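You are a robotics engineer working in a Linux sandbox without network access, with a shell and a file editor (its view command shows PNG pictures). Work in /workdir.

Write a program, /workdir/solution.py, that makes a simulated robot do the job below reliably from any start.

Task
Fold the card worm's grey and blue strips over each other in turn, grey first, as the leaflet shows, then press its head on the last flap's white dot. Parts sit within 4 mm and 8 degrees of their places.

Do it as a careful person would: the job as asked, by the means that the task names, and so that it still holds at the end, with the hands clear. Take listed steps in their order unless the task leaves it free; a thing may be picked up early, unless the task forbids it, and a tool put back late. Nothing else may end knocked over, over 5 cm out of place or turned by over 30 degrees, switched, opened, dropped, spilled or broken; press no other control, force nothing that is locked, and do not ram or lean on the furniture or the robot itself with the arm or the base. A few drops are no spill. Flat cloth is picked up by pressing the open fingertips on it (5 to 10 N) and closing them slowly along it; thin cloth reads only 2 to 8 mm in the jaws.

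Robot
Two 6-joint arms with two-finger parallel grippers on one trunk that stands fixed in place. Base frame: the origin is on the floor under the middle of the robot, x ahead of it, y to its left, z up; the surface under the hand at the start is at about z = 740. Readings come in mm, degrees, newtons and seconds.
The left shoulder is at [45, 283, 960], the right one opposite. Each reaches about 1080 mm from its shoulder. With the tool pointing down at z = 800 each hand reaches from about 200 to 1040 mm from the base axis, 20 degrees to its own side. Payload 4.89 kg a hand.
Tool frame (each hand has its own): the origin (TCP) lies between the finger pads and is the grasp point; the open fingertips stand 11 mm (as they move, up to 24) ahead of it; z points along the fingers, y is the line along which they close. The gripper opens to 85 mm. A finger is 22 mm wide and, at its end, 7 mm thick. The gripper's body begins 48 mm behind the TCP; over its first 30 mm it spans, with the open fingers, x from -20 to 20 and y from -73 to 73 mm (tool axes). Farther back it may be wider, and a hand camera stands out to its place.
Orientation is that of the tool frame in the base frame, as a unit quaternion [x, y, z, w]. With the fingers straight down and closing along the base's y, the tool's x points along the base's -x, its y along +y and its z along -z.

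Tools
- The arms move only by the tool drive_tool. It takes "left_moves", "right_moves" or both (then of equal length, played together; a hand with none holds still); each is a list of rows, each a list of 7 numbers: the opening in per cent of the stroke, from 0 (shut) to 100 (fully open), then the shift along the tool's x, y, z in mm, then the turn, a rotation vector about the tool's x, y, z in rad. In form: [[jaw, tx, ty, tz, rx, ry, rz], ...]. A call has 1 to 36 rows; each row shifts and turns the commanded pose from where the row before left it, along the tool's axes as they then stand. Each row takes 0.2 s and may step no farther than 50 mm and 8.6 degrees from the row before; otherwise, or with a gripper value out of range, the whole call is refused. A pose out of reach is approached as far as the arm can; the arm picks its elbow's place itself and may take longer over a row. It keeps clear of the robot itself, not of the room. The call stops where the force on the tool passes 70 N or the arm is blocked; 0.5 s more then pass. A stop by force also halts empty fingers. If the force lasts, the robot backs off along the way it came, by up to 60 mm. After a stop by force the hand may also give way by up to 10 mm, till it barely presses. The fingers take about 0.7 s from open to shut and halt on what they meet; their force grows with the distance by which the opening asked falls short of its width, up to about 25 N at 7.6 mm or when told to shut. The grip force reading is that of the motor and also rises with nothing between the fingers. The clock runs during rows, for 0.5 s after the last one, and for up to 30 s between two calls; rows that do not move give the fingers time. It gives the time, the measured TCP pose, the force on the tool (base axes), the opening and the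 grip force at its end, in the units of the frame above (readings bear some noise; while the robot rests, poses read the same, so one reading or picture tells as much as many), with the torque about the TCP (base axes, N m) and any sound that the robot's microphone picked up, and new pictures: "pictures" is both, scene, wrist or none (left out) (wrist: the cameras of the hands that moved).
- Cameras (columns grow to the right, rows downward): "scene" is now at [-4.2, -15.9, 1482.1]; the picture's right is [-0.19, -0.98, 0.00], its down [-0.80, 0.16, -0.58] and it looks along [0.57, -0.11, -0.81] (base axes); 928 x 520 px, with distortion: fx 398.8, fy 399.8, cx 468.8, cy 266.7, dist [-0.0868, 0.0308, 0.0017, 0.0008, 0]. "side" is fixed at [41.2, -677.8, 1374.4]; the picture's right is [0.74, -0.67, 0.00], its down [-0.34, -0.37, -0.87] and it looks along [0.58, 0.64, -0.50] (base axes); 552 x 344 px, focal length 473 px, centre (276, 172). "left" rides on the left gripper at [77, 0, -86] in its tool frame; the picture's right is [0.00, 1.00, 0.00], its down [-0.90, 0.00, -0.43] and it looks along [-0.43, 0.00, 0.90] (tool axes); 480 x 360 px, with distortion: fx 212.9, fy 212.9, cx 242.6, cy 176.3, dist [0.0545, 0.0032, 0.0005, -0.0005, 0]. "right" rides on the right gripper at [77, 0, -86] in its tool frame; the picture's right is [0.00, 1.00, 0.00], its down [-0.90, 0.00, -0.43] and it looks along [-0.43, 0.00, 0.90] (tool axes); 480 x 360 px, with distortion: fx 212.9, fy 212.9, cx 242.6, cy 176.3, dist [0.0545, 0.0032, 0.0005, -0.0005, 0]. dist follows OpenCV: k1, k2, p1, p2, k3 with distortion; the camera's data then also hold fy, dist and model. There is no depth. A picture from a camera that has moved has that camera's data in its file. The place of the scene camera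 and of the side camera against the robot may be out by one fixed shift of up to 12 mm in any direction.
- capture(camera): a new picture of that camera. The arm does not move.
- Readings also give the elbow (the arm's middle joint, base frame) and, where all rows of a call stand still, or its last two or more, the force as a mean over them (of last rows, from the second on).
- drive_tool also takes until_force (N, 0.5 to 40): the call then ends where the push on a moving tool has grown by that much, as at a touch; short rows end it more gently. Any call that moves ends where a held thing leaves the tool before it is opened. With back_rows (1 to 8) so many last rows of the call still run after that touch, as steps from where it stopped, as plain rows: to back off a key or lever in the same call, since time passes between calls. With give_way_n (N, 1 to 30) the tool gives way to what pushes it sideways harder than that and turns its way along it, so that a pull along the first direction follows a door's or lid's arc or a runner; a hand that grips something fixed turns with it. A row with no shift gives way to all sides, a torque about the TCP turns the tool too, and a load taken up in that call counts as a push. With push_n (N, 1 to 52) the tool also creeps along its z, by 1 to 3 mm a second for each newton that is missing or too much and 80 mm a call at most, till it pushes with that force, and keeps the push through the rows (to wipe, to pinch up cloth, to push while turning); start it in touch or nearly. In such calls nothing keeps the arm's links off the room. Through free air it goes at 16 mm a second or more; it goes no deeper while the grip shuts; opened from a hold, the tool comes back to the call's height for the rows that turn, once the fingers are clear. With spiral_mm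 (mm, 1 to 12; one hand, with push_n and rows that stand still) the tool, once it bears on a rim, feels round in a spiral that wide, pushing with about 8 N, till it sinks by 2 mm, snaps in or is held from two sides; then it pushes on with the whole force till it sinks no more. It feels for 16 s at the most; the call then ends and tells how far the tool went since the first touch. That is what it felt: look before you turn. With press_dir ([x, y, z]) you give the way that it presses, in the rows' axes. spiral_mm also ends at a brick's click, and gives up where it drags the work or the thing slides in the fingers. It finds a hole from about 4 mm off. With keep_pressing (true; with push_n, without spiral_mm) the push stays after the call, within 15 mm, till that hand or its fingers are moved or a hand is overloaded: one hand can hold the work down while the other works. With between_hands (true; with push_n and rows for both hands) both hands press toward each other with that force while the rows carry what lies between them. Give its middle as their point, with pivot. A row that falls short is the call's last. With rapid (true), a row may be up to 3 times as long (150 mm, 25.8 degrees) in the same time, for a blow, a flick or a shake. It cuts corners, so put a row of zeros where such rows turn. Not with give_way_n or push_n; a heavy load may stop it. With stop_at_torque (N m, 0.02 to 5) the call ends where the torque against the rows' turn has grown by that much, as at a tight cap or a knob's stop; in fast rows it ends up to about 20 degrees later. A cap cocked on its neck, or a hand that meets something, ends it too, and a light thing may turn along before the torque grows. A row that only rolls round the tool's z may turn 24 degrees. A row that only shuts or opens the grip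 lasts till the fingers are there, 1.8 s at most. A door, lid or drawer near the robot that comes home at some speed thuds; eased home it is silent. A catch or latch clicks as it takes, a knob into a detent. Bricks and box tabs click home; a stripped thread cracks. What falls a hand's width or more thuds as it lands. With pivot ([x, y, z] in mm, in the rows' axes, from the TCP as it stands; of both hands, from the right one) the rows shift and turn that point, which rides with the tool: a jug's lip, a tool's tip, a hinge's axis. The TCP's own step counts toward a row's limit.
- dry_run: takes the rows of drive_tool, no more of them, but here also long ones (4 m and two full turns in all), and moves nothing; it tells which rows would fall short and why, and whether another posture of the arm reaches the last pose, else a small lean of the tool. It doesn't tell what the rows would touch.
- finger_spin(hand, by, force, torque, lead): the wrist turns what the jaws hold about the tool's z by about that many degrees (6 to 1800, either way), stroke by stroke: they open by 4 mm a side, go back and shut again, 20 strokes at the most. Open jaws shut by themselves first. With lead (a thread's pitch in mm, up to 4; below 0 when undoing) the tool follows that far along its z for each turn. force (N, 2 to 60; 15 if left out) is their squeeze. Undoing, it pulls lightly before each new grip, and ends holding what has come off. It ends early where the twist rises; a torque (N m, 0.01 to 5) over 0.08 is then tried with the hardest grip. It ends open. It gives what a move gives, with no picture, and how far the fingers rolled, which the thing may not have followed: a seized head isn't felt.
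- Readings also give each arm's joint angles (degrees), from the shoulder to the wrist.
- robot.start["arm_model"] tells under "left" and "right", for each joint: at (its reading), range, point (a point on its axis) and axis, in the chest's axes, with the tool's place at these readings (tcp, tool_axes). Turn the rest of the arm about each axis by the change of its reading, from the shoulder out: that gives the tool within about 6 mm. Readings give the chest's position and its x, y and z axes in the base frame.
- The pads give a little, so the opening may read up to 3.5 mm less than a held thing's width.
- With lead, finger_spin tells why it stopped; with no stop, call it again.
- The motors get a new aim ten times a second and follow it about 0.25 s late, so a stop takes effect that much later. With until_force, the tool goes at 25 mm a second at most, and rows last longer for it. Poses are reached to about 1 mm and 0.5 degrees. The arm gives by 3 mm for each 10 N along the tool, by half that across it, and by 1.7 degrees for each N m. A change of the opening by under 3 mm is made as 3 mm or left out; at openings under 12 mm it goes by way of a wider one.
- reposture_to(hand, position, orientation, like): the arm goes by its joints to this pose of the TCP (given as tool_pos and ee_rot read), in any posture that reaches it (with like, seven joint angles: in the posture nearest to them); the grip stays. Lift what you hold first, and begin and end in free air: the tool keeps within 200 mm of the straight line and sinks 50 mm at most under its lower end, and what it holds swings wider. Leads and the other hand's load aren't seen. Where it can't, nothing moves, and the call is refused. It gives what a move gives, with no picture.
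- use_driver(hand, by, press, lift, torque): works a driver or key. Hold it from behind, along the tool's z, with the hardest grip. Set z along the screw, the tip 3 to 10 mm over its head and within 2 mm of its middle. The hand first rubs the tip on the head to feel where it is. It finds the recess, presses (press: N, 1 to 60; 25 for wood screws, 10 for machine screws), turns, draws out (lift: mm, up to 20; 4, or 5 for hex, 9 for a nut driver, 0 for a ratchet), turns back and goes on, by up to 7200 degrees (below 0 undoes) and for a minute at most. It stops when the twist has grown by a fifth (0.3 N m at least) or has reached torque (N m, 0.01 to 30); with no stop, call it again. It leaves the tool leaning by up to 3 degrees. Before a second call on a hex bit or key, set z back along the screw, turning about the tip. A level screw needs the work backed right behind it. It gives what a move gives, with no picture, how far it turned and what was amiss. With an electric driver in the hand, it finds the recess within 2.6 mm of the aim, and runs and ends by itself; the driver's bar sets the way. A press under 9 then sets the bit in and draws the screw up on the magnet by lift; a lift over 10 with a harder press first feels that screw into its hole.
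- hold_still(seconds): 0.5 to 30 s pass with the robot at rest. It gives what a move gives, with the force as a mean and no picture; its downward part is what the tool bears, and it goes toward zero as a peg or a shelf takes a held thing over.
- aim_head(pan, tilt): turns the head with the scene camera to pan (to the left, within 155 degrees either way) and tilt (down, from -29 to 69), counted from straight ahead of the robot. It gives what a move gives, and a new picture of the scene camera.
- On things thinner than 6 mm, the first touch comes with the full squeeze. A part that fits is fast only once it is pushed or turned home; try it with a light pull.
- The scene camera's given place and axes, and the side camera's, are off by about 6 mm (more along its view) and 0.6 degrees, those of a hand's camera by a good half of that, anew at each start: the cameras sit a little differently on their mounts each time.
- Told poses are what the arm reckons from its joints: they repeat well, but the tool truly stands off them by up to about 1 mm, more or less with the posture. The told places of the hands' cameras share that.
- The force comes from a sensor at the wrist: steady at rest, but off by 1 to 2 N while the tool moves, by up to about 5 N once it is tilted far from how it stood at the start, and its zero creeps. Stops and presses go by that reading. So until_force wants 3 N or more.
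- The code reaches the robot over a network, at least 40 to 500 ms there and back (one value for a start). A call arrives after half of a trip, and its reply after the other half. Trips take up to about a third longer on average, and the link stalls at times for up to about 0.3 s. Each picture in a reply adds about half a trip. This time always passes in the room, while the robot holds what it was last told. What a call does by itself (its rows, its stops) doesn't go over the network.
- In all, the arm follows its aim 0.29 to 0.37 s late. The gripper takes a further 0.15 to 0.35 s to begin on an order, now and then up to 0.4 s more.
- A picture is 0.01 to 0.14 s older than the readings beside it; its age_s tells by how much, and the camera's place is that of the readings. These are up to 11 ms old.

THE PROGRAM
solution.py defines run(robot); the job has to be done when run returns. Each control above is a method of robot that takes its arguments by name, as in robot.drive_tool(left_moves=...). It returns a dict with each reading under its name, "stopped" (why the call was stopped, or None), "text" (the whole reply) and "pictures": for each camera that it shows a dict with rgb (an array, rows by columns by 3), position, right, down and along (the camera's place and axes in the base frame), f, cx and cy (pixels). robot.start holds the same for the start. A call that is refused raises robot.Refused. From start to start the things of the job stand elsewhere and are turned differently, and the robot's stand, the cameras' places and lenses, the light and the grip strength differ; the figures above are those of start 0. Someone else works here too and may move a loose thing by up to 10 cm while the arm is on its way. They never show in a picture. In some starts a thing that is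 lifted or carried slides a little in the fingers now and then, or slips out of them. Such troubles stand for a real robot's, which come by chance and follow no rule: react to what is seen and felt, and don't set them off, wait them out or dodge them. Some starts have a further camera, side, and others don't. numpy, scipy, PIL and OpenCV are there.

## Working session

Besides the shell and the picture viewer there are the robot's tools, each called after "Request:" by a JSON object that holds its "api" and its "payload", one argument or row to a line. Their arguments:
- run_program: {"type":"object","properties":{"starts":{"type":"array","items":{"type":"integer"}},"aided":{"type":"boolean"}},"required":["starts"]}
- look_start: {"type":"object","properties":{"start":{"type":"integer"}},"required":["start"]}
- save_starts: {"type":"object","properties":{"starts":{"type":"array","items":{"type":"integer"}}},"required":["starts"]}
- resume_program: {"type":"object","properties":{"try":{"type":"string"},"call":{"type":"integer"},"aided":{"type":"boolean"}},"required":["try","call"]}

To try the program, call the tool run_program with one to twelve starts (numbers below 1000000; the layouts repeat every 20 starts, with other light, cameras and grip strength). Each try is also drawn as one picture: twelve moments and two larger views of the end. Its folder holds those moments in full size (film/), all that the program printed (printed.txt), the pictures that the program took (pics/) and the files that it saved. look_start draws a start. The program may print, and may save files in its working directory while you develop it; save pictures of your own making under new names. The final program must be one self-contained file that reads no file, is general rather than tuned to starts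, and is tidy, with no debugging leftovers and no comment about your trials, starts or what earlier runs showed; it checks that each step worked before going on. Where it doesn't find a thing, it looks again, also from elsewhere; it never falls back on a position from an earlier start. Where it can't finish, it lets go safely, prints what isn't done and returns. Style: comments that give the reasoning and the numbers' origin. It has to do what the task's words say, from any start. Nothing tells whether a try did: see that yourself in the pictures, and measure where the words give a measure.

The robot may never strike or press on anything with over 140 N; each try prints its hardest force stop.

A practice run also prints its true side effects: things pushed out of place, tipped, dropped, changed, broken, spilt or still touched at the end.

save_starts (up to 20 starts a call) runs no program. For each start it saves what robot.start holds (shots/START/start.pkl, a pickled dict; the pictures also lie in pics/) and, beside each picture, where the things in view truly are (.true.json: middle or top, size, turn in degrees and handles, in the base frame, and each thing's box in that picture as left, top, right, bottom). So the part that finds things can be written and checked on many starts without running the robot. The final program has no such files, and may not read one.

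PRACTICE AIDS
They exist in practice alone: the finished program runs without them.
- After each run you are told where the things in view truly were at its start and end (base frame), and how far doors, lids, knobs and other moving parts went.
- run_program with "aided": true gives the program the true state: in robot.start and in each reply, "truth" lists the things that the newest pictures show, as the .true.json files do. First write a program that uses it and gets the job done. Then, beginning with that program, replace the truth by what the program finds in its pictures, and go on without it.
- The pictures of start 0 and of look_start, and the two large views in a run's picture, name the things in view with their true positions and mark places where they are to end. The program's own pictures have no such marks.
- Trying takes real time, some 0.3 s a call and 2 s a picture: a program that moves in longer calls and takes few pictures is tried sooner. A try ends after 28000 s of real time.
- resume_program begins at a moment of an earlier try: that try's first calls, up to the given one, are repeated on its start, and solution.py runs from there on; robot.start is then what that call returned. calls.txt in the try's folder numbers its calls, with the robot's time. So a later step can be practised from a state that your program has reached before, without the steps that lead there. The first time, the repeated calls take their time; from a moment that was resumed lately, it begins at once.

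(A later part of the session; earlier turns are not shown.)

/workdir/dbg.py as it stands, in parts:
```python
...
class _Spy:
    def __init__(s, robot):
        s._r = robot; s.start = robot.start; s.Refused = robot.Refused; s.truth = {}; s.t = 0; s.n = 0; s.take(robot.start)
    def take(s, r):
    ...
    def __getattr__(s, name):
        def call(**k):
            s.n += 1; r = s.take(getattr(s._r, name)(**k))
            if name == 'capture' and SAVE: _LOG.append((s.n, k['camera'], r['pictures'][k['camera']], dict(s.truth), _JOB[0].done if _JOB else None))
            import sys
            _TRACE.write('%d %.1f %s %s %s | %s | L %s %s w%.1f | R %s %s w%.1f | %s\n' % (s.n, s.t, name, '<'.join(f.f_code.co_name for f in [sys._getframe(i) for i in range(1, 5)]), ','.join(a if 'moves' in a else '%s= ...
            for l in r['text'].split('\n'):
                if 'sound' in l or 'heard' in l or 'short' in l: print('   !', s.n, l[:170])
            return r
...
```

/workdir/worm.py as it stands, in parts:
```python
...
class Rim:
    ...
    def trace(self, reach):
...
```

Request:
{"api": "run_program", "payload": {
  "starts": [18],
  "aided": true
}}

```text
start 18: the program ran to its end; ended at 942 s after 500 calls; force stops 0; side effects: none; picture: runs/026_start18/film.png
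truly, at the start (base frame, mm): card worm middle [404.0, -134.0, 762.0], turned -105.0 degrees; worm head middle [264.0, 77.0, 772.0], turned -113.0 degrees; concertina leaflet middle [634.0, -64.0, 882.0], turned -91.0 degrees; card worm last grey flap middle [456.0, 64.0, 766.0], turned to -0.0 degrees (shut -180.0, open 0.0); card worm third grey flap middle [442.0, 11.0, 769.0], turned to -0.0 degrees (shut 180.0, open 0.0); blue tape gun middle [564.0, 277.0, 769.0], turned 5.0 degrees; card worm second grey flap middle [431.0, -32.0, 771.0], turned to -0.7 degrees (shut -180.0, open 0.0); concertina project board middle [475.0, -61.0, 744.0], turned -91.0 degrees; card worm first grey flap middle [419.0, -76.0, 773.0], turned to -2.2 degrees (shut 180.0, open 0.0); card worm first blue flap middle [364.0, -108.0, 773.0], turned to -0.6 degrees (shut 180.0, open 0.0); card worm second blue flap middle [321.0, -97.0, 773.0], turned to -0.0 degrees (shut -180.0, open 0.0); card worm third blue flap middle [265.0, -82.0, 772.0], turned to -0.0 degrees (shut 180.0, open 0.0)
truly, at the end (base frame, mm): card worm middle [383.0, -10.0, 762.0], turned -44.0 degrees; worm head middle [373.0, 1.0, 810.0], turned -44.0 degrees; brown carton right bottom flap middle [450.0, 485.0, 745.0], turned to -0.0 degrees (shut 90.0, open 0.0); brown carton back bottom flap middle [446.0, 520.0, 752.0], turned to 0.0 degrees (shut 90.0, open 0.0); brown carton right wall middle [540.0, 485.0, 745.0], turned to 2.0 degrees (shut 90.0, open 0.0); brown carton back wall middle [540.0, 520.0, 752.0], turned to 178.0 degrees (shut 90.0, open 0.0); blue tape gun middle [564.0, 277.0, 769.0], turned 5.0 degrees; brown carton back top flap middle [634.0, 520.0, 752.0], turned to 0.0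 degrees (shut 90.0, open 0.0); brown carton front bottom flap middle [446.0, 690.0, 742.0], turned to 0.0 degrees (shut 90.0, open 0.0); brown carton left bottom flap middle [450.0, 725.0, 749.0], turned to 0.0 degrees (shut 90.0, open 0.0); concertina project board middle [476.0, -61.0, 744.0], turned -91.0 degrees; brown carton left wall middle [540.0, 725.0, 749.0], turned to 2.0 degrees (shut 90.0, open 0.0); card worm third blue flap middle [381.0, 10.0, 785.0], turned to 180.7 degrees (shut 180.0, open 0.0); card worm last grey flap middle [366.0, 7.0, 786.0], turned to -181.4 degrees (shut -180.0, open 0.0); concertina leaflet middle [634.0, -64.0, 882.0], turned -91.0 degrees
truly, parts that move: card worm last grey flap turns from -180 (shut) to 0 (open) degrees: -0 at the start, -181.8 to 0.1 on the way, -181.4 at the end; card worm third grey flap turns from 180 (shut) to 0 (open) degrees: -0 at the start, -0.8 to 181.3 on the way, 180.8 at the end; card worm second grey flap turns from -180 (shut) to 0 (open) degrees: -0.7 at the start, -181 to 1.7 on the way, -180.7 at the end; card worm first grey flap turns from 180 (shut) to 0 (open) degrees: -2.2 at the start, -2.2 to 184 on the way, 180.7 at the end; card worm first blue flap turns from 180 (shut) to 0 (open) degrees: -0.6 at the start, -0.7 to 181 on the way, 180.7 at the end; card worm second blue flap turns from -180 (shut) to 0 (open) degrees: -0 at the start, -181.8 to 0.7 on the way, -181.3 at the end; card worm third blue flap turns from 180 (shut) to 0 (open) degrees: -0 at the start, -0 to 180.9 on the way, 180.7 at the end; brown carton right bottom flap turns from 90 (shut) to 0 (open) degrees: -0 at the start, -0 to -0 on the way, -0 at the end
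329 683s slide [ 0.7 -0.1  0. ] 1.5 40.5
346 707s pressed -0.2
351 715s nudged (371 0 135) err -0.2 1.0 -1.0 [ 0.2 -0.6  0. ]
361 729s pressed -0.1
366 737s nudged (371 -0 135) err -0.1 0.6 -0.8 [-0.2 -0.4  0. ]
382 758s pressed -0.1
387 766s nudged (372 -0 135) err -0.8 -0.2 -0.9 [-0.3 -0.7  0. ]
401 785s pressed -0.1
406 794s nudged (372 1 135) err -0.3 0.6 -0.5 [-0.1 -1.6  0. ]
426 826s seat [1.5 0.8] -0.6
452 866s slide [ 0.4 -0.3  0. ] 0.3 40.8
469 889s pressed -0.8
474 898s nudged (366 7 135) err -0.1 0.4 -1.1 [ 8.5 -0.8  0. ]
498 936s seat [ 0.2 -0.4] -0.8
END 181 181 181 181 181 181 181 head [ 0.1 -1. ] z [787.0, 834.0] yaw 0.0 tilt 1 t 941.4
```

```bash
cd /workdir && awk '/^330 /,/^480 /' runs/026_start18/trace.txt | sed 's/| L [^|]*|/|/; s/<[a-z_<>]* / /' | cut -c1-170
```

```text
330 686.5 drive_tool drive right_moves | None | R [371.0, -0.6, 816.5] [0.3, -0.3, -0.8] w40.5 | None
331 687.8 hold_still support seconds=0.5 | None | R [371.0, -0.6, 816.6] [0.3, -0.7, -1.0] w40.5 | [0.24, -0.55, -0.67]
332 689.1 hold_still support seconds=0.5 | None | R [371.0, -0.6, 816.6] [0.3, -0.4, -0.9] w40.5 | [0.23, -0.55, -0.64]
333 690.4 drive_tool drive right_moves | None | R [370.9, -0.7, 815.6] [0.1, -0.6, -0.3] w40.5 | None
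334 691.7 hold_still support seconds=0.5 | None | R [370.9, -0.7, 815.6] [0.3, -0.5, -0.4] w40.5 | [0.18, -0.53, -0.46]
335 692.9 drive_tool drive right_moves | None | R [370.9, -0.4, 814.5] [-0.3, -0.6, -0.1] w40.5 | None
336 694.2 hold_still support seconds=0.5 | None | R [370.9, -0.4, 814.5] [-0.3, -0.4, -0.2] w40.5 | [-0.29, -0.45, -0.18]
337 695.4 drive_tool drive right_moves | None | R [370.7, -0.5, 813.7] [-0.7, -0.7, 0.0] w40.5 | None
338 696.8 hold_still support seconds=0.5 | None | R [370.7, -0.5, 813.7] [-0.6, -0.6, -0.2] w40.5 | [-0.46, -0.7, -0.06]
339 697.9 drive_tool drive right_moves | None | R [370.7, -0.5, 813.3] [-1.0, -0.9, 1.8] w40.5 | None
340 699.3 hold_still support seconds=0.5 | None | R [370.7, -0.5, 813.3] [-0.7, -0.7, 2.1] w40.5 | [-0.44, -0.77, 1.98]
341 700.5 drive_tool drive right_moves | None | R [370.7, -0.5, 813.3] [-0.1, -0.9, 2.0] w40.5 | None
342 701.8 hold_still support seconds=0.5 | None | R [370.7, -0.5, 813.3] [-0.2, -0.7, 2.2] w40.5 | [-0.33, -0.74, 2.02]
343 703.0 drive_tool drive right_moves | None | R [370.7, -0.5, 813.2] [-0.6, -0.8, 3.0] w40.5 | None
344 704.4 hold_still support seconds=0.5 | None | R [370.7, -0.5, 813.2] [-0.3, -0.8, 3.3] w40.5 | [-0.62, -0.86, 2.93]
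345 705.6 drive_tool drive right_moves | None | R [370.8, -0.2, 812.8] [-1.2, -1.2, 5.4] w40.5 | None
346 706.9 hold_still support seconds=0.5 | None | R [370.8, -0.2, 812.8] [-1.2, -1.2, 5.2] w40.5 | [-1.14, -1.07, 5.35]
   # pressed -0.2
347 710.7 hold_still glue seconds=3 | None | R [370.9, -0.2, 812.8] [-0.6, -1.2, 5.2] w40.5 | [-0.94, -1.01, 5.28]
348 712.1 drive_tool drive right_moves | None | R [371.2, -0.5, 814.6] [-0.1, -0.6, -0.5] w40.5 | None
349 713.7 drive_tool drive right_moves | None | R [365.3, 4.7, 815.5] [0.1, -1.0, -1.1] w40.5 | None
350 715.0 hold_still look seconds=0.5 | None | R [365.4, 4.6, 815.5] [0.2, -1.1, -1.4] w40.5 | [0.27, -1.02, -1.31]
351 715.0 capture look camera=right | None | R None None w0.0 | None
   # fit [(r,62)] 3.5 0.58
   # nudged (371 0 135) err -0.2 1.0 -1.0 [ 0.2 -0.6  0. ]
352 717.4 drive_tool drive right_moves | None | R [371.1, -0.9, 815.2] [-0.2, -0.4, -0.7] w40.5 | None
353 718.7 hold_still support seconds=0.5 | None | R [370.8, -0.6, 815.1] [0.1, -0.5, -0.6] w40.5 | [0.01, -0.45, -0.59]
354 719.9 drive_tool drive right_moves | None | R [370.8, -0.8, 814.0] [0.0, -0.3, -0.4] w40.5 | None
355 721.3 hold_still support seconds=0.5 | None | R [370.8, -0.7, 814.1] [0.5, 0.1, -0.3] w40.5 | [0.27, -0.15, -0.46]
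356 722.5 drive_tool drive right_moves | None | R [370.9, -0.4, 813.3] [0.2, -0.1, 0.6] w40.5 | None
357 723.8 hold_still support seconds=0.5 | None | R [370.9, -0.4, 813.3] [-0.1, -0.3, 0.5] w40.5 | [0.08, -0.08, 0.58]
358 725.0 drive_tool drive right_moves | None | R [370.9, -0.4, 813.1] [-0.5, -0.2, 2.3] w40.5 | None
359 726.4 hold_still support seconds=0.5 | None | R [370.9, -0.4, 813.1] [-0.4, -0.1, 2.8] w40.5 | [-0.19, -0.05, 2.68]
360 727.5 drive_tool drive right_moves | None | R [370.9, -0.4, 812.9] [-0.8, -0.5, 5.5] w40.5 | None
361 728.9 hold_still support seconds=0.5 | None | R [370.9, -0.4, 812.9] [-0.5, -0.3, 5.3] w40.5 | [-0.74, -0.33, 5.44]
   # pressed -0.1
362 732.7 hold_still glue seconds=3 | None | R [371.0, -0.3, 812.9] [-0.5, -0.2, 5.5] w40.5 | [-0.52, -0.26, 5.4]
363 734.1 drive_tool drive right_moves | None | R [371.3, -0.6, 815.0] [-0.3, -0.5, -1.1] w40.5 | None
364 735.7 drive_tool drive right_moves | None | R [365.4, 5.1, 814.8] [0.4, -0.7, -0.2] w40.5 | None
365 737.0 hold_still look seconds=0.5 | None | R [365.5, 5.1, 814.8] [0.3, -0.6, -0.2] w40.5 | [0.13, -0.61, -0.33]
366 737.0 capture look camera=right | None | R None None w0.0 | None
   # fit [(r,61)] 2.1 0.58
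   # nudged (371 -0 135) err -0.1 0.6 -0.8 [-0.2 -0.4  0. ]
367 739.4 drive_tool drive right_moves | None | R [371.2, -0.5, 815.4] [-0.1, -0.6, -1.1] w40.5 | None
368 740.8 hold_still support seconds=0.5 | None | R [371.0, -0.5, 815.2] [0.2, -0.7, -1.1] w40.5 | [0.2, -0.68, -0.93]
369 742.0 drive_tool drive right_moves | None | R [370.9, -0.7, 814.1] [-0.7, -0.6, -0.6] w40.5 | None
370 743.3 hold_still support seconds=0.5 | None | R [370.9, -0.7, 814.1] [-0.6, -0.6, -0.8] w40.5 | [-0.43, -0.52, -0.65]
371 744.5 drive_tool drive right_moves | None | R [371.0, -0.4, 813.2] [-0.3, -0.5, 0.2] w40.5 | None
372 745.8 hold_still support seconds=0.5 | None | R [371.0, -0.4, 813.2] [-0.3, -0.5, -0.4] w40.5 | [-0.42, -0.43, -0.11]
373 747.0 drive_tool drive right_moves | None | R [371.0, -0.4, 813.1] [-0.8, -0.3, 1.8] w40.5 | None
374 748.3 hold_still support seconds=0.5 | None | R [371.0, -0.4, 813.0] [-0.7, -0.3, 2.0] w40.5 | [-0.66, -0.32, 2.07]
375 749.5 drive_tool drive right_moves | None | R [371.0, -0.4, 813.0] [-0.5, -0.2, 1.8] w40.5 | None
376 750.8 hold_still support seconds=0.5 | None | R [371.1, -0.4, 813.0] [-0.5, 0.0, 2.1] w40.5 | [-0.57, -0.29, 2.11]
377 752.0 drive_tool drive right_moves | None | R [371.1, -0.4, 813.0] [-0.5, -0.2, 2.0] w40.5 | None
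378 753.4 hold_still support seconds=0.5 | None | R [371.1, -0.4, 813.0] [-0.5, -0.3, 2.1] w40.5 | [-0.5, -0.27, 2.12]
379 754.5 drive_tool drive right_moves | None | R [371.1, -0.4, 813.0] [-0.5, -0.1, 2.0] w40.5 | None
380 755.9 hold_still support seconds=0.5 | None | R [371.1, -0.4, 813.0] [-0.4, -0.2, 1.8] w40.5 | [-0.43, -0.24, 2.11]
381 757.1 drive_tool drive right_moves | None | R [371.1, -0.3, 812.9] [-1.3, -0.7, 4.7] w40.5 | None
382 758.4 hold_still support seconds=0.5 | None | R [371.1, -0.3, 812.9] [-1.1, -0.4, 5.0] w40.5 | [-1.22, -0.49, 4.75]
   # pressed -0.1
383 762.2 hold_still glue seconds=3 | None | R [371.2, -0.3, 812.9] [-0.9, -0.3, 4.8] w40.5 | [-0.98, -0.41, 4.68]
384 763.6 drive_tool drive right_moves | None | R [371.1, -0.6, 815.3] [-0.3, -0.5, -0.7] w40.5 | None
385 765.2 drive_tool drive right_moves | None | R [365.3, 5.1, 815.1] [0.0, -1.1, -1.1] w40.5 | None
386 766.5 hold_still look seconds=0.5 | None | R [365.5, 5.0, 815.1] [0.1, -1.1, -0.8] w40.5 | [0.01, -1.04, -1.13]
387 766.5 capture look camera=right | None | R None None w0.0 | None
   # fit [(r,64)] 2.4 0.57
   # nudged (372 -0 135) err -0.8 -0.2 -0.9 [-0.3 -0.7  0. ]
388 768.9 drive_tool drive right_moves | None | R [370.6, -0.9, 815.2] [-0.6, -0.1, -1.3] w40.5 | None
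389 770.2 hold_still support seconds=0.5 | None | R [370.5, -0.9, 815.1] [-0.9, -0.2, -1.1] w40.5 | [-0.47, -0.15, -1.19]
390 771.4 drive_tool drive right_moves | None | R [371.2, -0.7, 813.5] [0.1, -0.4, -1.3] w40.5 | None
391 772.8 hold_still support seconds=0.5 | None | R [370.9, -0.7, 813.7] [-0.3, -0.3, -0.8] w40.5 | [-0.12, -0.3, -1.04]
392 774.0 drive_tool drive right_moves | None | R [370.7, -0.6, 813.3] [0.1, -0.3, 0.3] w40.5 | None
393 775.3 hold_still support seconds=0.5 | None | R [370.7, -0.6, 813.3] [-0.2, 0.1, 0.2] w40.5 | [-0.07, -0.17, 0.29]
394 776.5 drive_tool drive right_moves | None | R [370.7, -0.5, 813.2] [-0.4, -0.2, 2.0] w40.5 | None
395 777.8 hold_still support seconds=0.5 | None | R [370.7, -0.5, 813.2] [-0.4, -0.4, 2.0] w40.5 | [-0.37, -0.25, 2.01]
396 779.0 drive_tool drive right_moves | None | R [370.7, -0.5, 813.0] [-1.2, -0.8, 4.4] w40.5 | None
397 780.4 hold_still support seconds=0.5 | None | R [370.8, -0.5, 813.0] [-0.7, -0.4, 4.8] w40.5 | [-0.91, -0.56, 4.65]
398 781.6 drive_tool drive right_moves | None | R [370.8, -0.5, 813.0] [-0.7, -0.5, 4.5] w40.5 | None
399 782.9 hold_still support seconds=0.5 | None | R [370.8, -0.4, 813.0] [-0.5, -0.4, 4.4] w40.5 | [-0.66, -0.47, 4.58]
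400 784.1 drive_tool drive right_moves | None | R [370.9, -0.4, 812.9] [-1.6, -1.3, 7.5] w40.5 | None
401 785.4 hold_still support seconds=0.5 | None | R [370.9, -0.4, 812.9] [-1.4, -0.9, 7.4] w40.5 | [-1.36, -0.92, 7.34]
   # pressed -0.1
402 789.3 hold_still glue seconds=3 | None | R [371.1, -0.3, 812.9] [-0.9, -1.0, 7.3] w40.5 | [-1.03, -0.76, 7.26]
403 790.7 drive_tool drive right_moves | None | R [371.1, -0.3, 813.7] [0.0, -0.4, -0.8] w40.5 | None
404 792.3 drive_tool drive right_moves | None | R [365.5, 4.1, 813.6] [-0.1, -1.1, -0.6] w40.5 | None
405 793.6 hold_still look seconds=0.5 | None | R [365.6, 4.0, 813.6] [0.1, -0.9, -0.7] w40.5 | [-0.01, -0.73, -0.8]
406 793.6 capture look camera=right | None | R None None w0.0 | None
   # fit [(r,61)] 1.6 0.64
   # nudged (372 1 135) err -0.3 0.6 -0.5 [-0.1 -1.6  0. ]
407 796.0 drive_tool drive right_moves | None | R [370.7, -0.5, 813.5] [-0.4, -0.7, -0.5] w40.5 | None
408 797.3 hold_still support seconds=0.5 | None | R [370.6, -0.5, 813.4] [-0.2, -0.6, -0.5] w40.5 | [-0.27, -0.76, -0.59]
409 798.5 drive_tool drive right_moves | None | R [370.6, -0.5, 813.4] [-0.2, -0.7, -0.7] w40.5 | None
410 799.8 hold_still support seconds=0.5 | None | R [370.6, -0.5, 813.4] [0.0, -0.8, -0.6] w40.5 | [-0.33, -0.73, -0.63]
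411 801.0 drive_tool drive right_moves | None | R [370.6, -0.4, 813.1] [0.1, -0.5, 1.4] w40.5 | None
412 802.4 hold_still support seconds=0.5 | None | R [370.6, -0.4, 813.1] [0.0, -0.5, 1.8] w40.5 | [-0.03, -0.49, 1.75]
413 804.0 drive_tool drive right_moves | None | R [370.5, -0.5, 811.9] [-0.2, -0.4, -0.4] w64.0 | [-0.02, -0.41, 0.04]
414 807.0 drive_tool drive right_moves | None | R [370.7, -0.7, 882.6] [0.4, -0.7, -0.9] w64.0 | None
415 810.2 drive_tool drive left_moves,right_moves | None | R [379.7, -400.1, 998.9] [-0.3, -0.4, -0.2] w84.8 | None
416 811.5 hold_still look seconds=0.5 | None | R [379.9, -400.2, 999.0] [0.2, -0.4, -0.3] w84.8 | [0.01, -0.3, -0.4]
417 811.5 capture look camera=scene | None | R None None w0.0 | None
418 815.8 drive_tool drive right_moves | None | R [371.5, 45.0, 878.4] [0.3, -0.6, -0.2] w84.8 | None
419 816.9 drive_tool drive right_moves | None | R [371.9, 45.1, 858.7] [0.3, -1.2, 0.1] w84.8 | None
420 818.3 hold_still look seconds=0.5 | None | R [371.9, 45.2, 858.9] [0.0, -1.5, -0.2] w84.8 | [0.12, -1.22, -0.12]
421 818.3 capture look camera=right | None | R None None w0.0 | None
422 818.3 capture look camera=scene | None | R None None w0.0 | None
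423 825.1 drive_tool drive right_moves | None | R [372.7, -45.2, 858.6] [-0.2, -0.2, -0.9] w84.8 | None
424 826.5 hold_still look seconds=0.5 | None | R [372.6, -45.2, 858.4] [0.1, -0.1, -0.9] w84.8 | [-0.05, -0.26, -0.95]
425 826.5 capture look camera=right | None | R None None w0.0 | None
426 826.5 capture look camera=scene | None | R None None w0.0 | None
   # fit [(r,80),(s,87),(r,95),(s,68)] 0.9 0.26
   # worm (372 0 136) err -0.5 -0.1 0.3
   # tips [7.0,1.8] 21.9
   # tips [1.6,5.0] 21.9
   # head (370 1 -134) err -0.7 0.6 -0.3
   # seat [1.5 0.8] -0.6
427 833.2 drive_tool drive right_moves | None | R [370.3, 0.8, 864.3] [-0.3, -0.9, -0.7] w64.0 | None
428 834.6 hold_still support seconds=0.5 | None | R [370.1, 0.5, 864.6] [0.0, -0.9, -0.9] w64.0 | [0.08, -0.87, -0.94]
429 838.2 drive_tool drive right_moves,until_force=5 | None | R [370.4, 0.8, 811.9] [0.6, -0.8, -0.2] w64.0 | None
430 840.6 drive_tool drive right_moves | None | R [370.5, 0.8, 812.1] [0.1, -0.6, 0.3] w40.8 | [0.14, -0.69, 0.11]
   # head width 40.8
431 842.0 hold_still look seconds=0.5 | None | R [370.5, 0.8, 812.1] [0.1, -0.4, 0.0] w40.8 | [0.08, -0.62, 0.22]
432 842.0 capture look camera=right | None | R None None w0.0 | None
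   # tips [7.2,1.0] 21.6
   # held (370 1 -134) err 0.1 -0.1 0.2
433 843.8 hold_still support seconds=0.5 | None | R [370.5, 0.8, 812.1] [0.3, -0.6, 0.2] w40.8 | [0.12, -0.67, 0.26]
434 845.0 drive_tool drive right_moves | None | R [370.5, 0.8, 812.0] [-0.1, -1.1, 2.9] w40.8 | None
435 846.4 hold_still support seconds=0.5 | None | R [370.5, 0.8, 812.0] [-0.2, -1.0, 2.5] w40.8 | [0.03, -0.99, 2.49]
436 847.5 drive_tool drive right_moves | None | R [370.5, 0.8, 811.9] [-0.5, -1.1, 5.2] w40.8 | None
437 848.9 hold_still support seconds=0.5 | None | R [370.6, 0.8, 811.9] [-0.4, -1.3, 5.1] w40.8 | [-0.43, -1.37, 5.14]
438 850.1 drive_tool drive right_moves | None | R [370.6, 0.9, 811.8] [-0.8, -2.1, 7.8] w40.8 | None
439 851.4 hold_still support seconds=0.5 | None | R [370.7, 0.9, 811.8] [-0.7, -1.8, 7.9] w40.8 | [-0.94, -1.79, 7.74]
440 852.6 drive_tool drive right_moves | None | R [370.7, 1.0, 811.8] [-0.7, -1.5, 7.6] w40.8 | None
441 853.9 hold_still support seconds=0.5 | None | R [370.8, 1.0, 811.8] [-0.7, -1.5, 7.8] w40.8 | [-0.64, -1.52, 7.69]
442 855.1 drive_tool drive right_moves | None | R [370.8, 1.1, 811.7] [-1.7, -2.4, 10.5] w40.8 | None
443 856.5 hold_still support seconds=0.5 | None | R [370.9, 1.2, 811.7] [-1.2, -2.1, 10.3] w40.8 | [-1.35, -2.17, 10.36]
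444 857.7 drive_tool drive right_moves | None | R [370.9, 1.2, 811.6] [0.4, -2.8, 12.6] w40.8 | None
445 859.0 hold_still support seconds=0.5 | None | R [370.9, 1.2, 811.6] [0.4, -2.6, 12.5] w40.8 | [0.29, -2.53, 12.48]
446 860.2 drive_tool drive right_moves | None | R [370.9, 1.2, 811.6] [-0.2, -0.4, 14.4] w40.8 | None
447 861.6 hold_still support seconds=0.5 | None | R [370.9, 1.2, 811.6] [-0.2, -0.9, 14.6] w40.8 | [-0.16, -0.73, 14.68]
448 863.0 drive_tool drive right_moves | None | R [369.9, 0.1, 813.6] [-0.2, 0.0, -1.1] w40.8 | None
449 864.4 drive_tool drive right_moves | None | R [372.1, 0.1, 836.8] [-0.2, -0.4, -1.7] w40.8 | None
450 865.7 hold_still look seconds=0.5 | None | R [372.1, 0.1, 836.6] [-0.1, -0.5, -1.7] w40.8 | [-0.22, -0.37, -1.54]
451 865.7 capture look camera=right | None | R None None w0.0 | None
452 865.7 capture look camera=scene | None | R None None w0.0 | None
   # tips [7.0,0.9] 21.4
   # slide [ 0.4 -0.3  0. ] 0.3 40.8
   # fit [(r,75),(s,80)] 1.1 0.41
   # worm (372 1 136) err -0.7 0.6 -0.3
453 869.0 drive_tool drive right_moves | None | R [372.3, 0.4, 816.4] [-0.1, -0.4, -0.7] w40.8 | None
454 870.3 hold_still support seconds=0.5 | None | R [372.2, 0.3, 816.3] [-0.1, -0.3, -0.8] w40.8 | [-0.05, -0.54, -0.59]
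455 871.6 hold_still support seconds=0.5 | None | R [372.2, 0.3, 816.3] [-0.1, -0.5, -0.7] w40.8 | [-0.15, -0.58, -0.58]
456 872.9 drive_tool drive right_moves | None | R [372.5, 0.7, 815.2] [-0.3, -1.1, -0.8] w40.8 | None
457 874.2 hold_still support seconds=0.5 | None | R [372.5, 0.7, 815.2] [-0.2, -0.7, -0.9] w40.8 | [-0.26, -0.86, -0.95]
458 875.4 drive_tool drive right_moves | None | R [372.3, 0.5, 813.9] [-0.1, -1.0, -0.8] w40.8 | None
459 876.7 hold_still support seconds=0.5 | None | R [372.3, 0.5, 813.9] [-0.2, -1.0, -0.7] w40.8 | [-0.17, -0.87, -0.83]
460 877.9 drive_tool drive right_moves | None | R [372.5, 0.5, 812.8] [-0.5, -0.8, -0.7] w40.8 | None
461 879.2 hold_still support seconds=0.5 | None | R [372.5, 0.5, 812.8] [0.2, -0.8, -0.9] w40.8 | [-0.11, -0.71, -0.94]
462 880.4 drive_tool drive right_moves | None | R [372.3, 0.6, 812.4] [-0.3, -0.6, 0.4] w40.8 | None
463 881.8 hold_still support seconds=0.5 | None | R [372.3, 0.6, 812.4] [-0.1, -0.1, 0.5] w40.8 | [-0.05, -0.34, 0.51]
464 883.0 drive_tool drive right_moves | None | R [372.3, 0.6, 812.3] [-0.5, -0.6, 2.5] w40.8 | None
465 884.3 hold_still support seconds=0.5 | None | R [372.3, 0.6, 812.3] [-0.3, -0.5, 2.3] w40.8 | [-0.31, -0.54, 2.19]
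466 885.5 drive_tool drive right_moves | None | R [372.3, 0.6, 812.3] [-0.1, -0.5, 2.0] w40.8 | None
467 886.9 hold_still support seconds=0.5 | None | R [372.4, 0.6, 812.3] [-0.1, -0.6, 1.9] w40.8 | [-0.18, -0.5, 2.17]
468 888.1 drive_tool drive right_moves | None | R [372.4, 0.6, 812.2] [-0.5, -1.3, 4.7] w40.8 | None
469 889.4 hold_still support seconds=0.5 | None | R [372.4, 0.7, 812.2] [-0.7, -1.0, 4.8] w40.8 | [-0.68, -0.95, 4.71]
   # pressed -0.8
470 893.2 hold_still glue seconds=3 | None | R [372.5, 0.7, 812.2] [-0.5, -0.9, 4.7] w40.8 | [-0.56, -0.79, 4.66]
471 894.6 drive_tool drive right_moves | None | R [372.6, 0.6, 814.1] [-0.3, -0.2, -1.1] w40.8 | None
472 896.2 drive_tool drive right_moves | None | R [366.8, 6.5, 813.6] [0.5, -1.1, -0.4] w40.8 | None
473 897.6 hold_still look seconds=0.5 | None | R [366.8, 6.5, 813.6] [0.0, -0.7, -0.2] w40.8 | [0.13, -0.81, -0.53]
474 897.6 capture look camera=right | None | R None None w0.0 | None
   # fit [(r,62)] 1.6 0.82
   # nudged (366 7 135) err -0.1 0.4 -1.1 [ 8.5 -0.8  0. ]
475 900.0 drive_tool drive right_moves | None | R [372.7, 0.7, 813.5] [-0.6, -0.1, -0.8] w40.8 | None
476 901.3 hold_still support seconds=0.5 | None | R [372.7, 0.7, 813.5] [-0.3, -0.2, -0.9] w40.8 | [-0.34, -0.19, -0.96]
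477 902.5 drive_tool drive right_moves | None | R [372.7, 0.7, 813.5] [-0.4, -0.1, -1.1] w40.8 | None
478 903.9 hold_still support seconds=0.5 | None | R [372.7, 0.7, 813.5] [-0.2, -0.3, -0.9] w40.8 | [-0.23, -0.31, -0.98]
479 905.0 drive_tool drive right_moves | None | R [372.5, 0.7, 812.3] [-0.4, -0.3, -0.6] w40.8 | None
480 906.4 hold_still support seconds=0.5 | None | R [372.5, 0.7, 812.3] [-0.4, -0.1, -0.5] w40.8 | [-0.43, -0.22, -0.51]
```

```bash
cd /workdir && cat runs/023_start0/printed.txt; python - <<'E'
# longest/shortest calls that differ between the two runs of start 18
import re
a=[l.split() for l in open('runs/025_start18/calls.txt')]; b=[l.split() for l in open('runs/026_start18/calls.txt')]
tr={l.split()[0]:l for l in open('runs/026_start18/trace.txt') if l[0]!=' '}
for i in range(1,330):
    try:
        da=float(a[i][1])-float(a[i-1][1]); db=float(b[i][1])-float(b[i-1][1])
    except: continue
    if abs(da-db)>0.6: print(a[i][0],round(da,1),round(db,1),tr[a[i][0]][:200].strip())
E
```

```text
zero [0.96, 0.5, -0.32] [477.1   2.9 817.4]
press 3 0.5 [0.62, 0.36, 2.59] [ 0.  0. -6.] [477.2   3.  812.3]
   up [491.0, -13.0, 773.0] 9 [476.0, 2.0, 827.0] 179 178 178 177 176 176 169
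press 4 0.5 [-0.12, 0.22, 5.02] [ 0.   0.  -6.5] [477.2   3.2 812.2]
   up [491.0, -13.0, 772.0] 9 [476.0, 2.0, 826.0] 179 178 178 177 176 176 170
press 5 0.5 [-0.25, 0.08, 4.72] [ 0.  0. -6.] [476.6   2.6 812.1]
   up [490.0, -13.0, 772.0] 8 [476.0, 2.0, 826.0] 179 178 178 177 176 176 170
press 6 0.5 [-0.13, -0.1, 4.97] [ 0.   0.  -5.5] [477.    2.8 812.1]
   up [490.0, -13.0, 771.0] 8 [476.0, 2.0, 825.0] 179 178 178 177 176 176 170
press 7 0.5 [-0.47, -0.19, 7.42] [ 0.  0. -6.] [477.4   3.  812. ]
   up [490.0, -12.0, 771.0] 8 [476.0, 2.0, 825.0] 179 178 178 177 176 176 171
press 8 0.5 [-0.5, -0.21, 7.31] [ 0.  0. -6.] [477.1   3.1 812. ]
   up [490.0, -13.0, 771.0] 8 [476.0, 2.0, 825.0] 179 178 178 177 176 176 171
press 10 0.5 [0.79, -0.31, 9.32] [ 0.  0. -7.] [477.2   2.9 812. ]
   up [488.0, -10.0, 762.0] 0 [477.0, 3.0, 824.0] 179 178 178 177 177 176 166
press 12 0.5 [-1.91, 1.33, 12.09] [ 0.   0.  -7.5] [477.3   3.2 812.1]
   up [488.0, -10.0, 762.0] 0 [476.0, 3.0, 824.0] 179 178 178 177 177 176 167
press 14 0.5 [-0.07, -1.38, 13.74] [ 0.  0. -8.] [477.5   3.4 811.8]
   up [488.0, -10.0, 762.0] 0 [476.0, 2.0, 824.0] 179 178 178 177 177 176 167
press 16 0.5 [-0.64, -0.77, 16.43] [ 0.  0. -9.] [477.7   3.2 811.7]
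   up [489.0, -9.0, 762.0] 0 [476.0, 2.0, 824.0] 179 178 178 177 177 176 167
END 181 181 181 181 181 181 182 head [2.3 1.4] z [787.0, 834.0] yaw -1.0 tilt 1 t 856.2
280 3.1 2.4 280 591.4 drive_tool drive<drive<grip<raise_strip left_moves | None | L [422.0, -25.4, 871.5] [0.6, -0.4, -2.5] w0.0 | R [344.8, -13.8, 804.3] [-0.6, -0.2, 13.9] w0.0 | [-0.62, -0.08, 14.04]
```

```bash
cd /workdir
python - <<'E'
a=[l.split() for l in open('runs/025_start18/calls.txt') if l[0].isdigit()]; b=[l.split() for l in open('runs/026_start18/calls.txt') if l[0].isdigit()]
tr={l.split()[0]:l for l in open('runs/026_start18/trace.txt') if l[0]!=' '}
for i in range(1,330):
    da=float(a[i][1])-float(a[i-1][1]); db=float(b[i][1])-float(b[i-1][1])
    if abs(da-db)>0.38: print(a[i][0],round(da,1),round(db,1),tr[a[i][0]][:150].strip())
print([(x[0],round(float(x[1])-float(y[1]),1),x[3][:5]) for x,y in zip(a[385:],a[384:])])
E
head -3 runs/025_start18/calls.txt; grep -c . runs/025_start18/printed.txt; ls runs/025_start18/film; grep -v "| None |" runs/026_start18/trace.txt | grep -v "^ " | cut -c1-260 | head -30
```

```text
131 2.0 1.6 131 272.2 drive_tool drive<drive<go<turn_flap right_moves | None | L [419.0, 51.7, 879.8] [0.3, -0.4, -1.4] w0.0 | R [335.4, -19.6, 840.4] [0.3, -0.3,
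280 3.1 2.4 280 591.4 drive_tool drive<drive<grip<raise_strip left_moves | None | L [422.0, -25.4, 871.5] [0.6, -0.4, -2.5] w0.0 | R [344.8, -13.8, 804.3] [-0.6,
[('386', 2.0, 'drive'), ('387', 1.4, 'hold_'), ('388', 1.2, 'drive'), ('389', 1.4, 'hold_'), ('390', 1.1, 'drive'), ('391', 1.4, 'hold_'), ('392', 1.2, 'drive'), ('393', 1.3, 'hold_'), ('394', 1.2, 'drive'), ('395', 1.4, 'hold_'), ('396', 1.2, 'drive'), ('397', 1.3, 'hold_'), ('398', 1.6, 'drive'), ('399', 3.0, 'drive'), ('400', 3.3, 'drive'), ('401', 1.3, 'hold_'), ('402', 0.4, 'captu'), ('403', 3.8, 'drive'), ('404', 1.2, 'drive'), ('405', 1.4, 'hold_'), ('406', 0.3, 'captu'), ('407', 0.5, 'captu'), ('408', 6.0, 'drive'), ('409', 1.4, 'hold_'), ('410', 0.3, 'captu'), ('411', 0.5, 'captu'), ('412', 4.7, 'drive'), ('413', 0.4, 'captu')]
1 2.7 s drive_tool
2 4.3 s aim_head
3 5.8 s hold_still
40
00_0s.png
01_39s.png
02_87s.png
03_123s.png
04_194s.png
05_300s.png
06_433s.png
07_511s.png
08_621s.png
09_652s.png
10_794s.png
11_815s.png
6 14.2 drive_tool drive<drive<creep<calibrate right_moves,until_force=4 | stopped in row 15 (right hand): the force on the tool changed by as much as was asked; the commanded pose now lies on the row's line, as far along as the tool got | L [380.2, 399.3, 1000
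65 132.8 drive_tool drive<drive<creep<hold left_moves,until_force=4 | stopped in row 8 (left hand): the force on the tool changed by as much as was asked; the commanded pose now lies on the row's line, as far along as the tool got | L [393.0, 11.4, 794.7] [0.6
82 171.9 drive_tool drive<drive<creep<hold left_moves,until_force=4 | stopped in row 8 (left hand): the force on the tool changed by as much as was asked; the commanded pose now lies on the row's line, as far along as the tool got | L [400.8, 35.5, 781.1] [0.3
86 180.4 drive_tool drive<drive<creep<press_crease right_moves,until_force=4 | stopped in row 7 (right hand): the force on the tool changed by as much as was asked; the commanded pose now lies on the row's line, as far along as the tool got | L [401.1, 35.6, 7
99 204.4 drive_tool drive<drive<creep<hold left_moves,until_force=4 | stopped in row 8 (left hand): the force on the tool changed by as much as was asked; the commanded pose now lies on the row's line, as far along as the tool got | L [355.1, 25.7, 796.4] [0.6
116 243.8 drive_tool drive<drive<creep<hold left_moves,until_force=4 | stopped in row 8 (left hand): the force on the tool changed by as much as was asked; the commanded pose now lies on the row's line, as far along as the tool got | L [331.3, 36.3, 781.2] [0.
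120 252.4 drive_tool drive<drive<creep<press_crease right_moves,until_force=4 | stopped in row 7 (right hand): the force on the tool changed by as much as was asked; the commanded pose now lies on the row's line, as far along as the tool got | L [331.2, 36.5, 
133 276.3 drive_tool drive<drive<creep<hold right_moves,until_force=4 | stopped in row 9 (right hand): the force on the tool changed by as much as was asked; the commanded pose now lies on the row's line, as far along as the tool got | L [418.9, 51.6, 879.8] [
150 316.6 drive_tool drive<drive<creep<hold right_moves,until_force=4 | stopped in row 8 (right hand): the force on the tool changed by as much as was asked; the commanded pose now lies on the row's line, as far along as the tool got | L [402.3, 7.8, 827.2] [1
154 324.6 drive_tool drive<drive<creep<press_crease left_moves,until_force=4 | stopped in row 4 (left hand): the force on the tool changed by as much as was asked; the commanded pose now lies on the row's line, as far along as the tool got | L [404.9, 1.3, 806
167 348.8 drive_tool drive<drive<creep<hold right_moves,until_force=4 | stopped in row 8 (right hand): the force on the tool changed by as much as was asked; the commanded pose now lies on the row's line, as far along as the tool got | L [317.5, 51.1, 879.8] [
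184 388.1 drive_tool drive<drive<creep<hold right_moves,until_force=4 | stopped in row 8 (right hand): the force on the tool changed by as much as was asked; the commanded pose now lies on the row's line, as far along as the tool got | L [360.4, 33.5, 829.6] [
188 396.7 drive_tool drive<drive<creep<press_crease left_moves,until_force=4 | stopped in row 7 (left hand): the force on the tool changed by as much as was asked; the commanded pose now lies on the row's line, as far along as the tool got | L [366.3, 35.5, 80
201 420.8 drive_tool drive<drive<creep<hold left_moves,until_force=4 | stopped in row 8 (left hand): the force on the tool changed by as much as was asked; the commanded pose now lies on the row's line, as far along as the tool got | L [395.3, 12.3, 802.2] [0.
218 459.7 drive_tool drive<drive<creep<hold left_moves,until_force=4 | stopped in row 8 (left hand): the force on the tool changed by as much as was asked; the commanded pose now lies on the row's line, as far along as the tool got | L [404.0, 35.0, 781.3] [0.
222 468.7 drive_tool drive<drive<creep<press_crease right_moves,until_force=4 | stopped in row 7 (right hand): the force on the tool changed by as much as was asked; the commanded pose now lies on the row's line, as far along as the tool got | L [404.2, 35.0, 
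235 493.0 drive_tool drive<drive<creep<hold left_moves,until_force=4 | stopped in row 9 (left hand): the force on the tool changed by as much as was asked; the commanded pose now lies on the row's line, as far along as the tool got | L [356.7, 25.7, 803.7] [0.
252 532.3 drive_tool drive<drive<creep<hold left_moves,until_force=4 | stopped in row 8 (left hand): the force on the tool changed by as much as was asked; the commanded pose now lies on the row's line, as far along as the tool got | L [332.6, 35.7, 781.0] [0.
256 541.1 drive_tool drive<drive<creep<press_crease right_moves,until_force=4 | stopped in row 7 (right hand): the force on the tool changed by as much as was asked; the commanded pose now lies on the row's line, as far along as the tool got | L [332.6, 35.8, 
269 565.1 drive_tool drive<drive<creep<hold right_moves,until_force=4 | stopped in row 9 (right hand): the force on the tool changed by as much as was asked; the commanded pose now lies on the row's line, as far along as the tool got | L [419.4, 52.8, 880.1] [
286 605.0 drive_tool drive<drive<creep<hold right_moves,until_force=4 | stopped in row 8 (right hand): the force on the tool changed by as much as was asked; the commanded pose now lies on the row's line, as far along as the tool got | L [403.9, 8.5, 836.6] [1
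290 613.8 drive_tool drive<drive<creep<press_crease left_moves,until_force=4 | stopped in row 7 (left hand): the force on the tool changed by as much as was asked; the commanded pose now lies on the row's line, as far along as the tool got | L [405.7, 1.8, 807
```

```bash
cd /workdir && cat > solution.py <<'E'
def run(robot):
    print(robot.start['text'][:1500])
E
```

```text
(no output)
```

Request:
{"api": "resume_program", "payload": {
  "try": "025_start18",
  "call": 280
}}

```text
start 18: the program ran to its end; ended at 594 s after 0 calls; force stops 1, the hardest at 70 N; side effects: worm card blue3 is still touched; picture: runs/027_start18/film.png
truly, at the start (base frame, mm): card worm middle [404.0, -134.0, 762.0], turned -105.0 degrees; worm head middle [264.0, 77.0, 772.0], turned -113.0 degrees; concertina leaflet middle [634.0, -64.0, 882.0], turned -91.0 degrees; card worm last grey flap middle [456.0, 64.0, 766.0], turned to -0.0 degrees (shut -180.0, open 0.0); card worm third grey flap middle [442.0, 11.0, 769.0], turned to -0.0 degrees (shut 180.0, open 0.0); blue tape gun middle [564.0, 277.0, 769.0], turned 5.0 degrees; card worm second grey flap middle [431.0, -32.0, 771.0], turned to -0.7 degrees (shut -180.0, open 0.0); concertina project board middle [475.0, -61.0, 744.0], turned -91.0 degrees; card worm first grey flap middle [419.0, -76.0, 773.0], turned to -2.2 degrees (shut 180.0, open 0.0); card worm first blue flap middle [364.0, -108.0, 773.0], turned to -0.6 degrees (shut 180.0, open 0.0); card worm second blue flap middle [321.0, -97.0, 773.0], turned to -0.0 degrees (shut -180.0, open 0.0); card worm third blue flap middle [265.0, -82.0, 772.0], turned to -0.0 degrees (shut 180.0, open 0.0)
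truly, at the end (base frame, mm): card worm middle [380.0, -10.0, 762.0], turned -44.0 degrees; worm head middle [338.0, -238.0, 772.0], turned -113.0 degrees; card worm third grey flap middle [370.0, 0.0, 783.0], turned to 180.7 degrees (shut 180.0, open 0.0); card worm second blue flap middle [370.0, 0.0, 781.0], turned to -181.6 degrees (shut -180.0, open 0.0); card worm second grey flap middle [370.0, 0.0, 779.0], turned to -180.9 degrees (shut -180.0, open 0.0); card worm first blue flap middle [370.0, 1.0, 777.0], turned to 180.7 degrees (shut 180.0, open 0.0); card worm first grey flap middle [370.0, 0.0, 775.0], turned to 180.8 degrees (shut 180.0, open 0.0); card worm third blue flap middle [379.0, 9.0, 785.0], turned to 180.8 degrees (shut 180.0, open 0.0); card worm last grey flap middle [405.0, -34.0, 803.0], turned to -38.5 degrees (shut -180.0, open 0.0); concertina project board middle [475.0, -61.0, 744.0], turned -91.0 degrees; concertina leaflet middle [634.0, -64.0, 882.0], turned -91.0 degrees; blue tape gun middle [564.0, 277.0, 769.0], turned 5.0 degrees
truly, parts that move: card worm last grey flap turns from -180 (shut) to 0 (open) degrees: -0 at the start, -70.2 to 0.1 on the way, -38.5 at the end; card worm third grey flap turns from 180 (shut) to 0 (open) degrees: -0 at the start, -1.6 to 181.3 on the way, 180.7 at the end; card worm second grey flap turns from -180 (shut) to 0 (open) degrees: -0.7 at the start, -181 to 2 on the way, -180.9 at the end; card worm first grey flap turns from 180 (shut) to 0 (open) degrees: -2.2 at the start, -2.2 to 184 on the way, 180.8 at the end; card worm first blue flap turns from 180 (shut) to 0 (open) degrees: -0.6 at the start, -0.7 to 181 on the way, 180.7 at the end; card worm second blue flap turns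 from -180 (shut) to 0 (open) degrees: -0 at the start, -181.8 to 0.7 on the way, -181.6 at the end; card worm third blue flap turns from 180 (shut) to 0 (open) degrees: -0 at the start, -0.3 to 180.9 on the way, 180.8 at the end; brown carton right bottom flap turns from 90 (shut) to 0 (open) degrees: -0 at the start, -0 to -0 on the way, -0 at the end
t: 594.3
left_tool_pos: [420.8, -25.6, 870.8]
left_ee_rot: [0.338, 0.857, -0.363, -0.143]
left_ft_force: [0.7, -0.3, -2.6]
left_mean force: [0.65, -0.33, -2.47]
left_ft_torque: [-0.14, 0.3, -0.11]
left_grip_width: 0.0
left_finger_force: 35.0
left_joint angles: [20.1, 25.2, 0.0, 107.9, 111.3, 48.6, -31.3]
left_elbow: [227.9, 351.2, 1345.2]
right_tool_pos: [342.8, -13.0, 804.6]
right_ee_rot: [0.338, 0.855, 0.365, 0.146]
right_ft_force: [0.4, 0.3, 12.9]
right_mean force: [0.02, 0.27, 12.84]
right_still pressing with: 14
right_ft_torque: [-0.05, 0.05, 0.08]
right_grip_width: 0.0
right_finger_force: 32.1
right_joint angles: [35.3, 39.2, 0.0, 147.2, 232.1, 81.9, 81.9]
right_elbow: [274.8, -259.0, 1290.0]
left joints allow a turn about the tool's z of: [140.0, -200.0]
chest position: [-0.2, -0.2, 959.8]
chest axes: [[1.0, 0.0, 0.0001], [0.0, 1.0, 0.0], [-0.0001, 0.0, 1.0]]
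head pan, tilt: [0.1, 60.0]
stops so far: 1, the hardest at 70 N
```

```bash
cd /workdir && cat > solution.py <<'E'
def run(robot):
    print([l for l in robot.start['text'].split('\n') if 'stop' in l or 'force' in l or 'pos' in l or 'width' in l])
    r = robot.drive_tool(left_moves=[[0,0,0,0,0,0,0]])
    print(r['stopped'], [l for l in r['text'].split('\n') if 'stop' in l or 'force' in l or 'pos' in l or 'width' in l])
E
python - <<'E'
s=open('/workdir/dbg.py').read()
s=s.replace("                if 'sound' in l or","                if 'stops so far' in l and l != s.stops: s.stops = l; print('   !', s.n, l); print('   #', l, file=_TRACE)\n                if 'sound' in l or")
s=s.replace("s.n = 0;","s.n = 0; s.stops = '';")
open('/workdir/dbg.py','w').write(s)
E
sed -n '/^27[2-9] /p;/^28[0-3] /p' runs/026_start18/trace.txt | cut -c1-230
```

```text
272 569.0 capture look<turn_flap<fold<retry camera=left | None | L None None w0.0 | R None None w0.0 | None
273 571.4 drive_tool drive<drive<go<raise_strip left_moves | None | L [463.1, -0.9, 875.6] [0.5, 0.1, -2.4] w0.0 | R [344.8, -13.7, 804.4] [-1.6, 0.1, 14.5] w0.0 | None
274 573.6 drive_tool drive<drive<grip<raise_strip left_moves | None | L [463.5, -0.7, 875.7] [0.5, -0.3, -2.3] w85.3 | R [344.8, -13.7, 804.4] [-0.4, 0.1, 14.3] w0.0 | [-0.6, 0.02, 14.25]
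275 575.6 drive_tool drive<drive<go<raise_strip left_moves | None | L [426.8, -40.7, 807.6] [0.3, -0.2, -1.8] w85.3 | R [344.8, -13.7, 804.4] [-0.5, 0.0, 14.4] w0.0 | None
276 577.2 drive_tool drive<drive<go<raise_strip left_moves | None | L [413.2, -55.3, 807.5] [0.8, -0.2, -2.1] w85.3 | R [344.8, -13.7, 804.4] [-0.6, -0.1, 14.0] w0.0 | None
277 580.4 drive_tool drive<drive<go<raise_strip left_moves | None | L [399.7, -42.7, 852.0] [0.9, 0.0, -2.5] w85.3 | R [344.8, -13.8, 804.4] [-0.5, -0.3, 14.2] w0.0 | None
278 586.4 hold_still raise_strip<turn_flap<fold<retry seconds=5 | None | L [399.8, -42.7, 851.8] [0.7, -0.1, -2.6] w85.3 | R [344.8, -13.7, 804.4] [-0.7, -0.3, 14.1] w0.0 | [-0.62, -0.09, 14.15]
279 589.0 drive_tool drive<drive<go<raise_strip left_moves | None | L [422.4, -25.4, 871.2] [0.5, -0.2, -2.7] w85.3 | R [344.8, -13.8, 804.3] [-0.3, -0.3, 14.1] w0.0 | None
280 591.4 drive_tool drive<drive<grip<raise_strip left_moves | None | L [422.0, -25.4, 871.5] [0.6, -0.4, -2.5] w0.0 | R [344.8, -13.8, 804.3] [-0.6, -0.2, 13.9] w0.0 | [-0.62, -0.08, 14.04]
281 594.4 drive_tool drive<drive<go<turn_flap left_moves | None | L [449.5, -33.3, 786.4] [0.2, -0.2, -2.1] w0.0 | R [344.8, -13.8, 804.3] [-0.5, 0.0, 13.6] w0.0 | None
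282 598.4 drive_tool drive<drive<go<turn_flap left_moves | None | L [403.7, 8.6, 836.7] [0.8, -0.5, -2.1] w0.0 | R [344.8, -13.8, 804.3] [-1.0, -0.1, 14.2] w0.0 | None
283 599.8 drive_tool drive<drive<ease<turn_flap right_moves | None | L [403.9, 8.5, 836.6] [1.0, -0.4, -2.0] w0.0 | R [344.7, -13.7, 808.6] [-0.2, -0.2, 0.6] w0.0 | None
```

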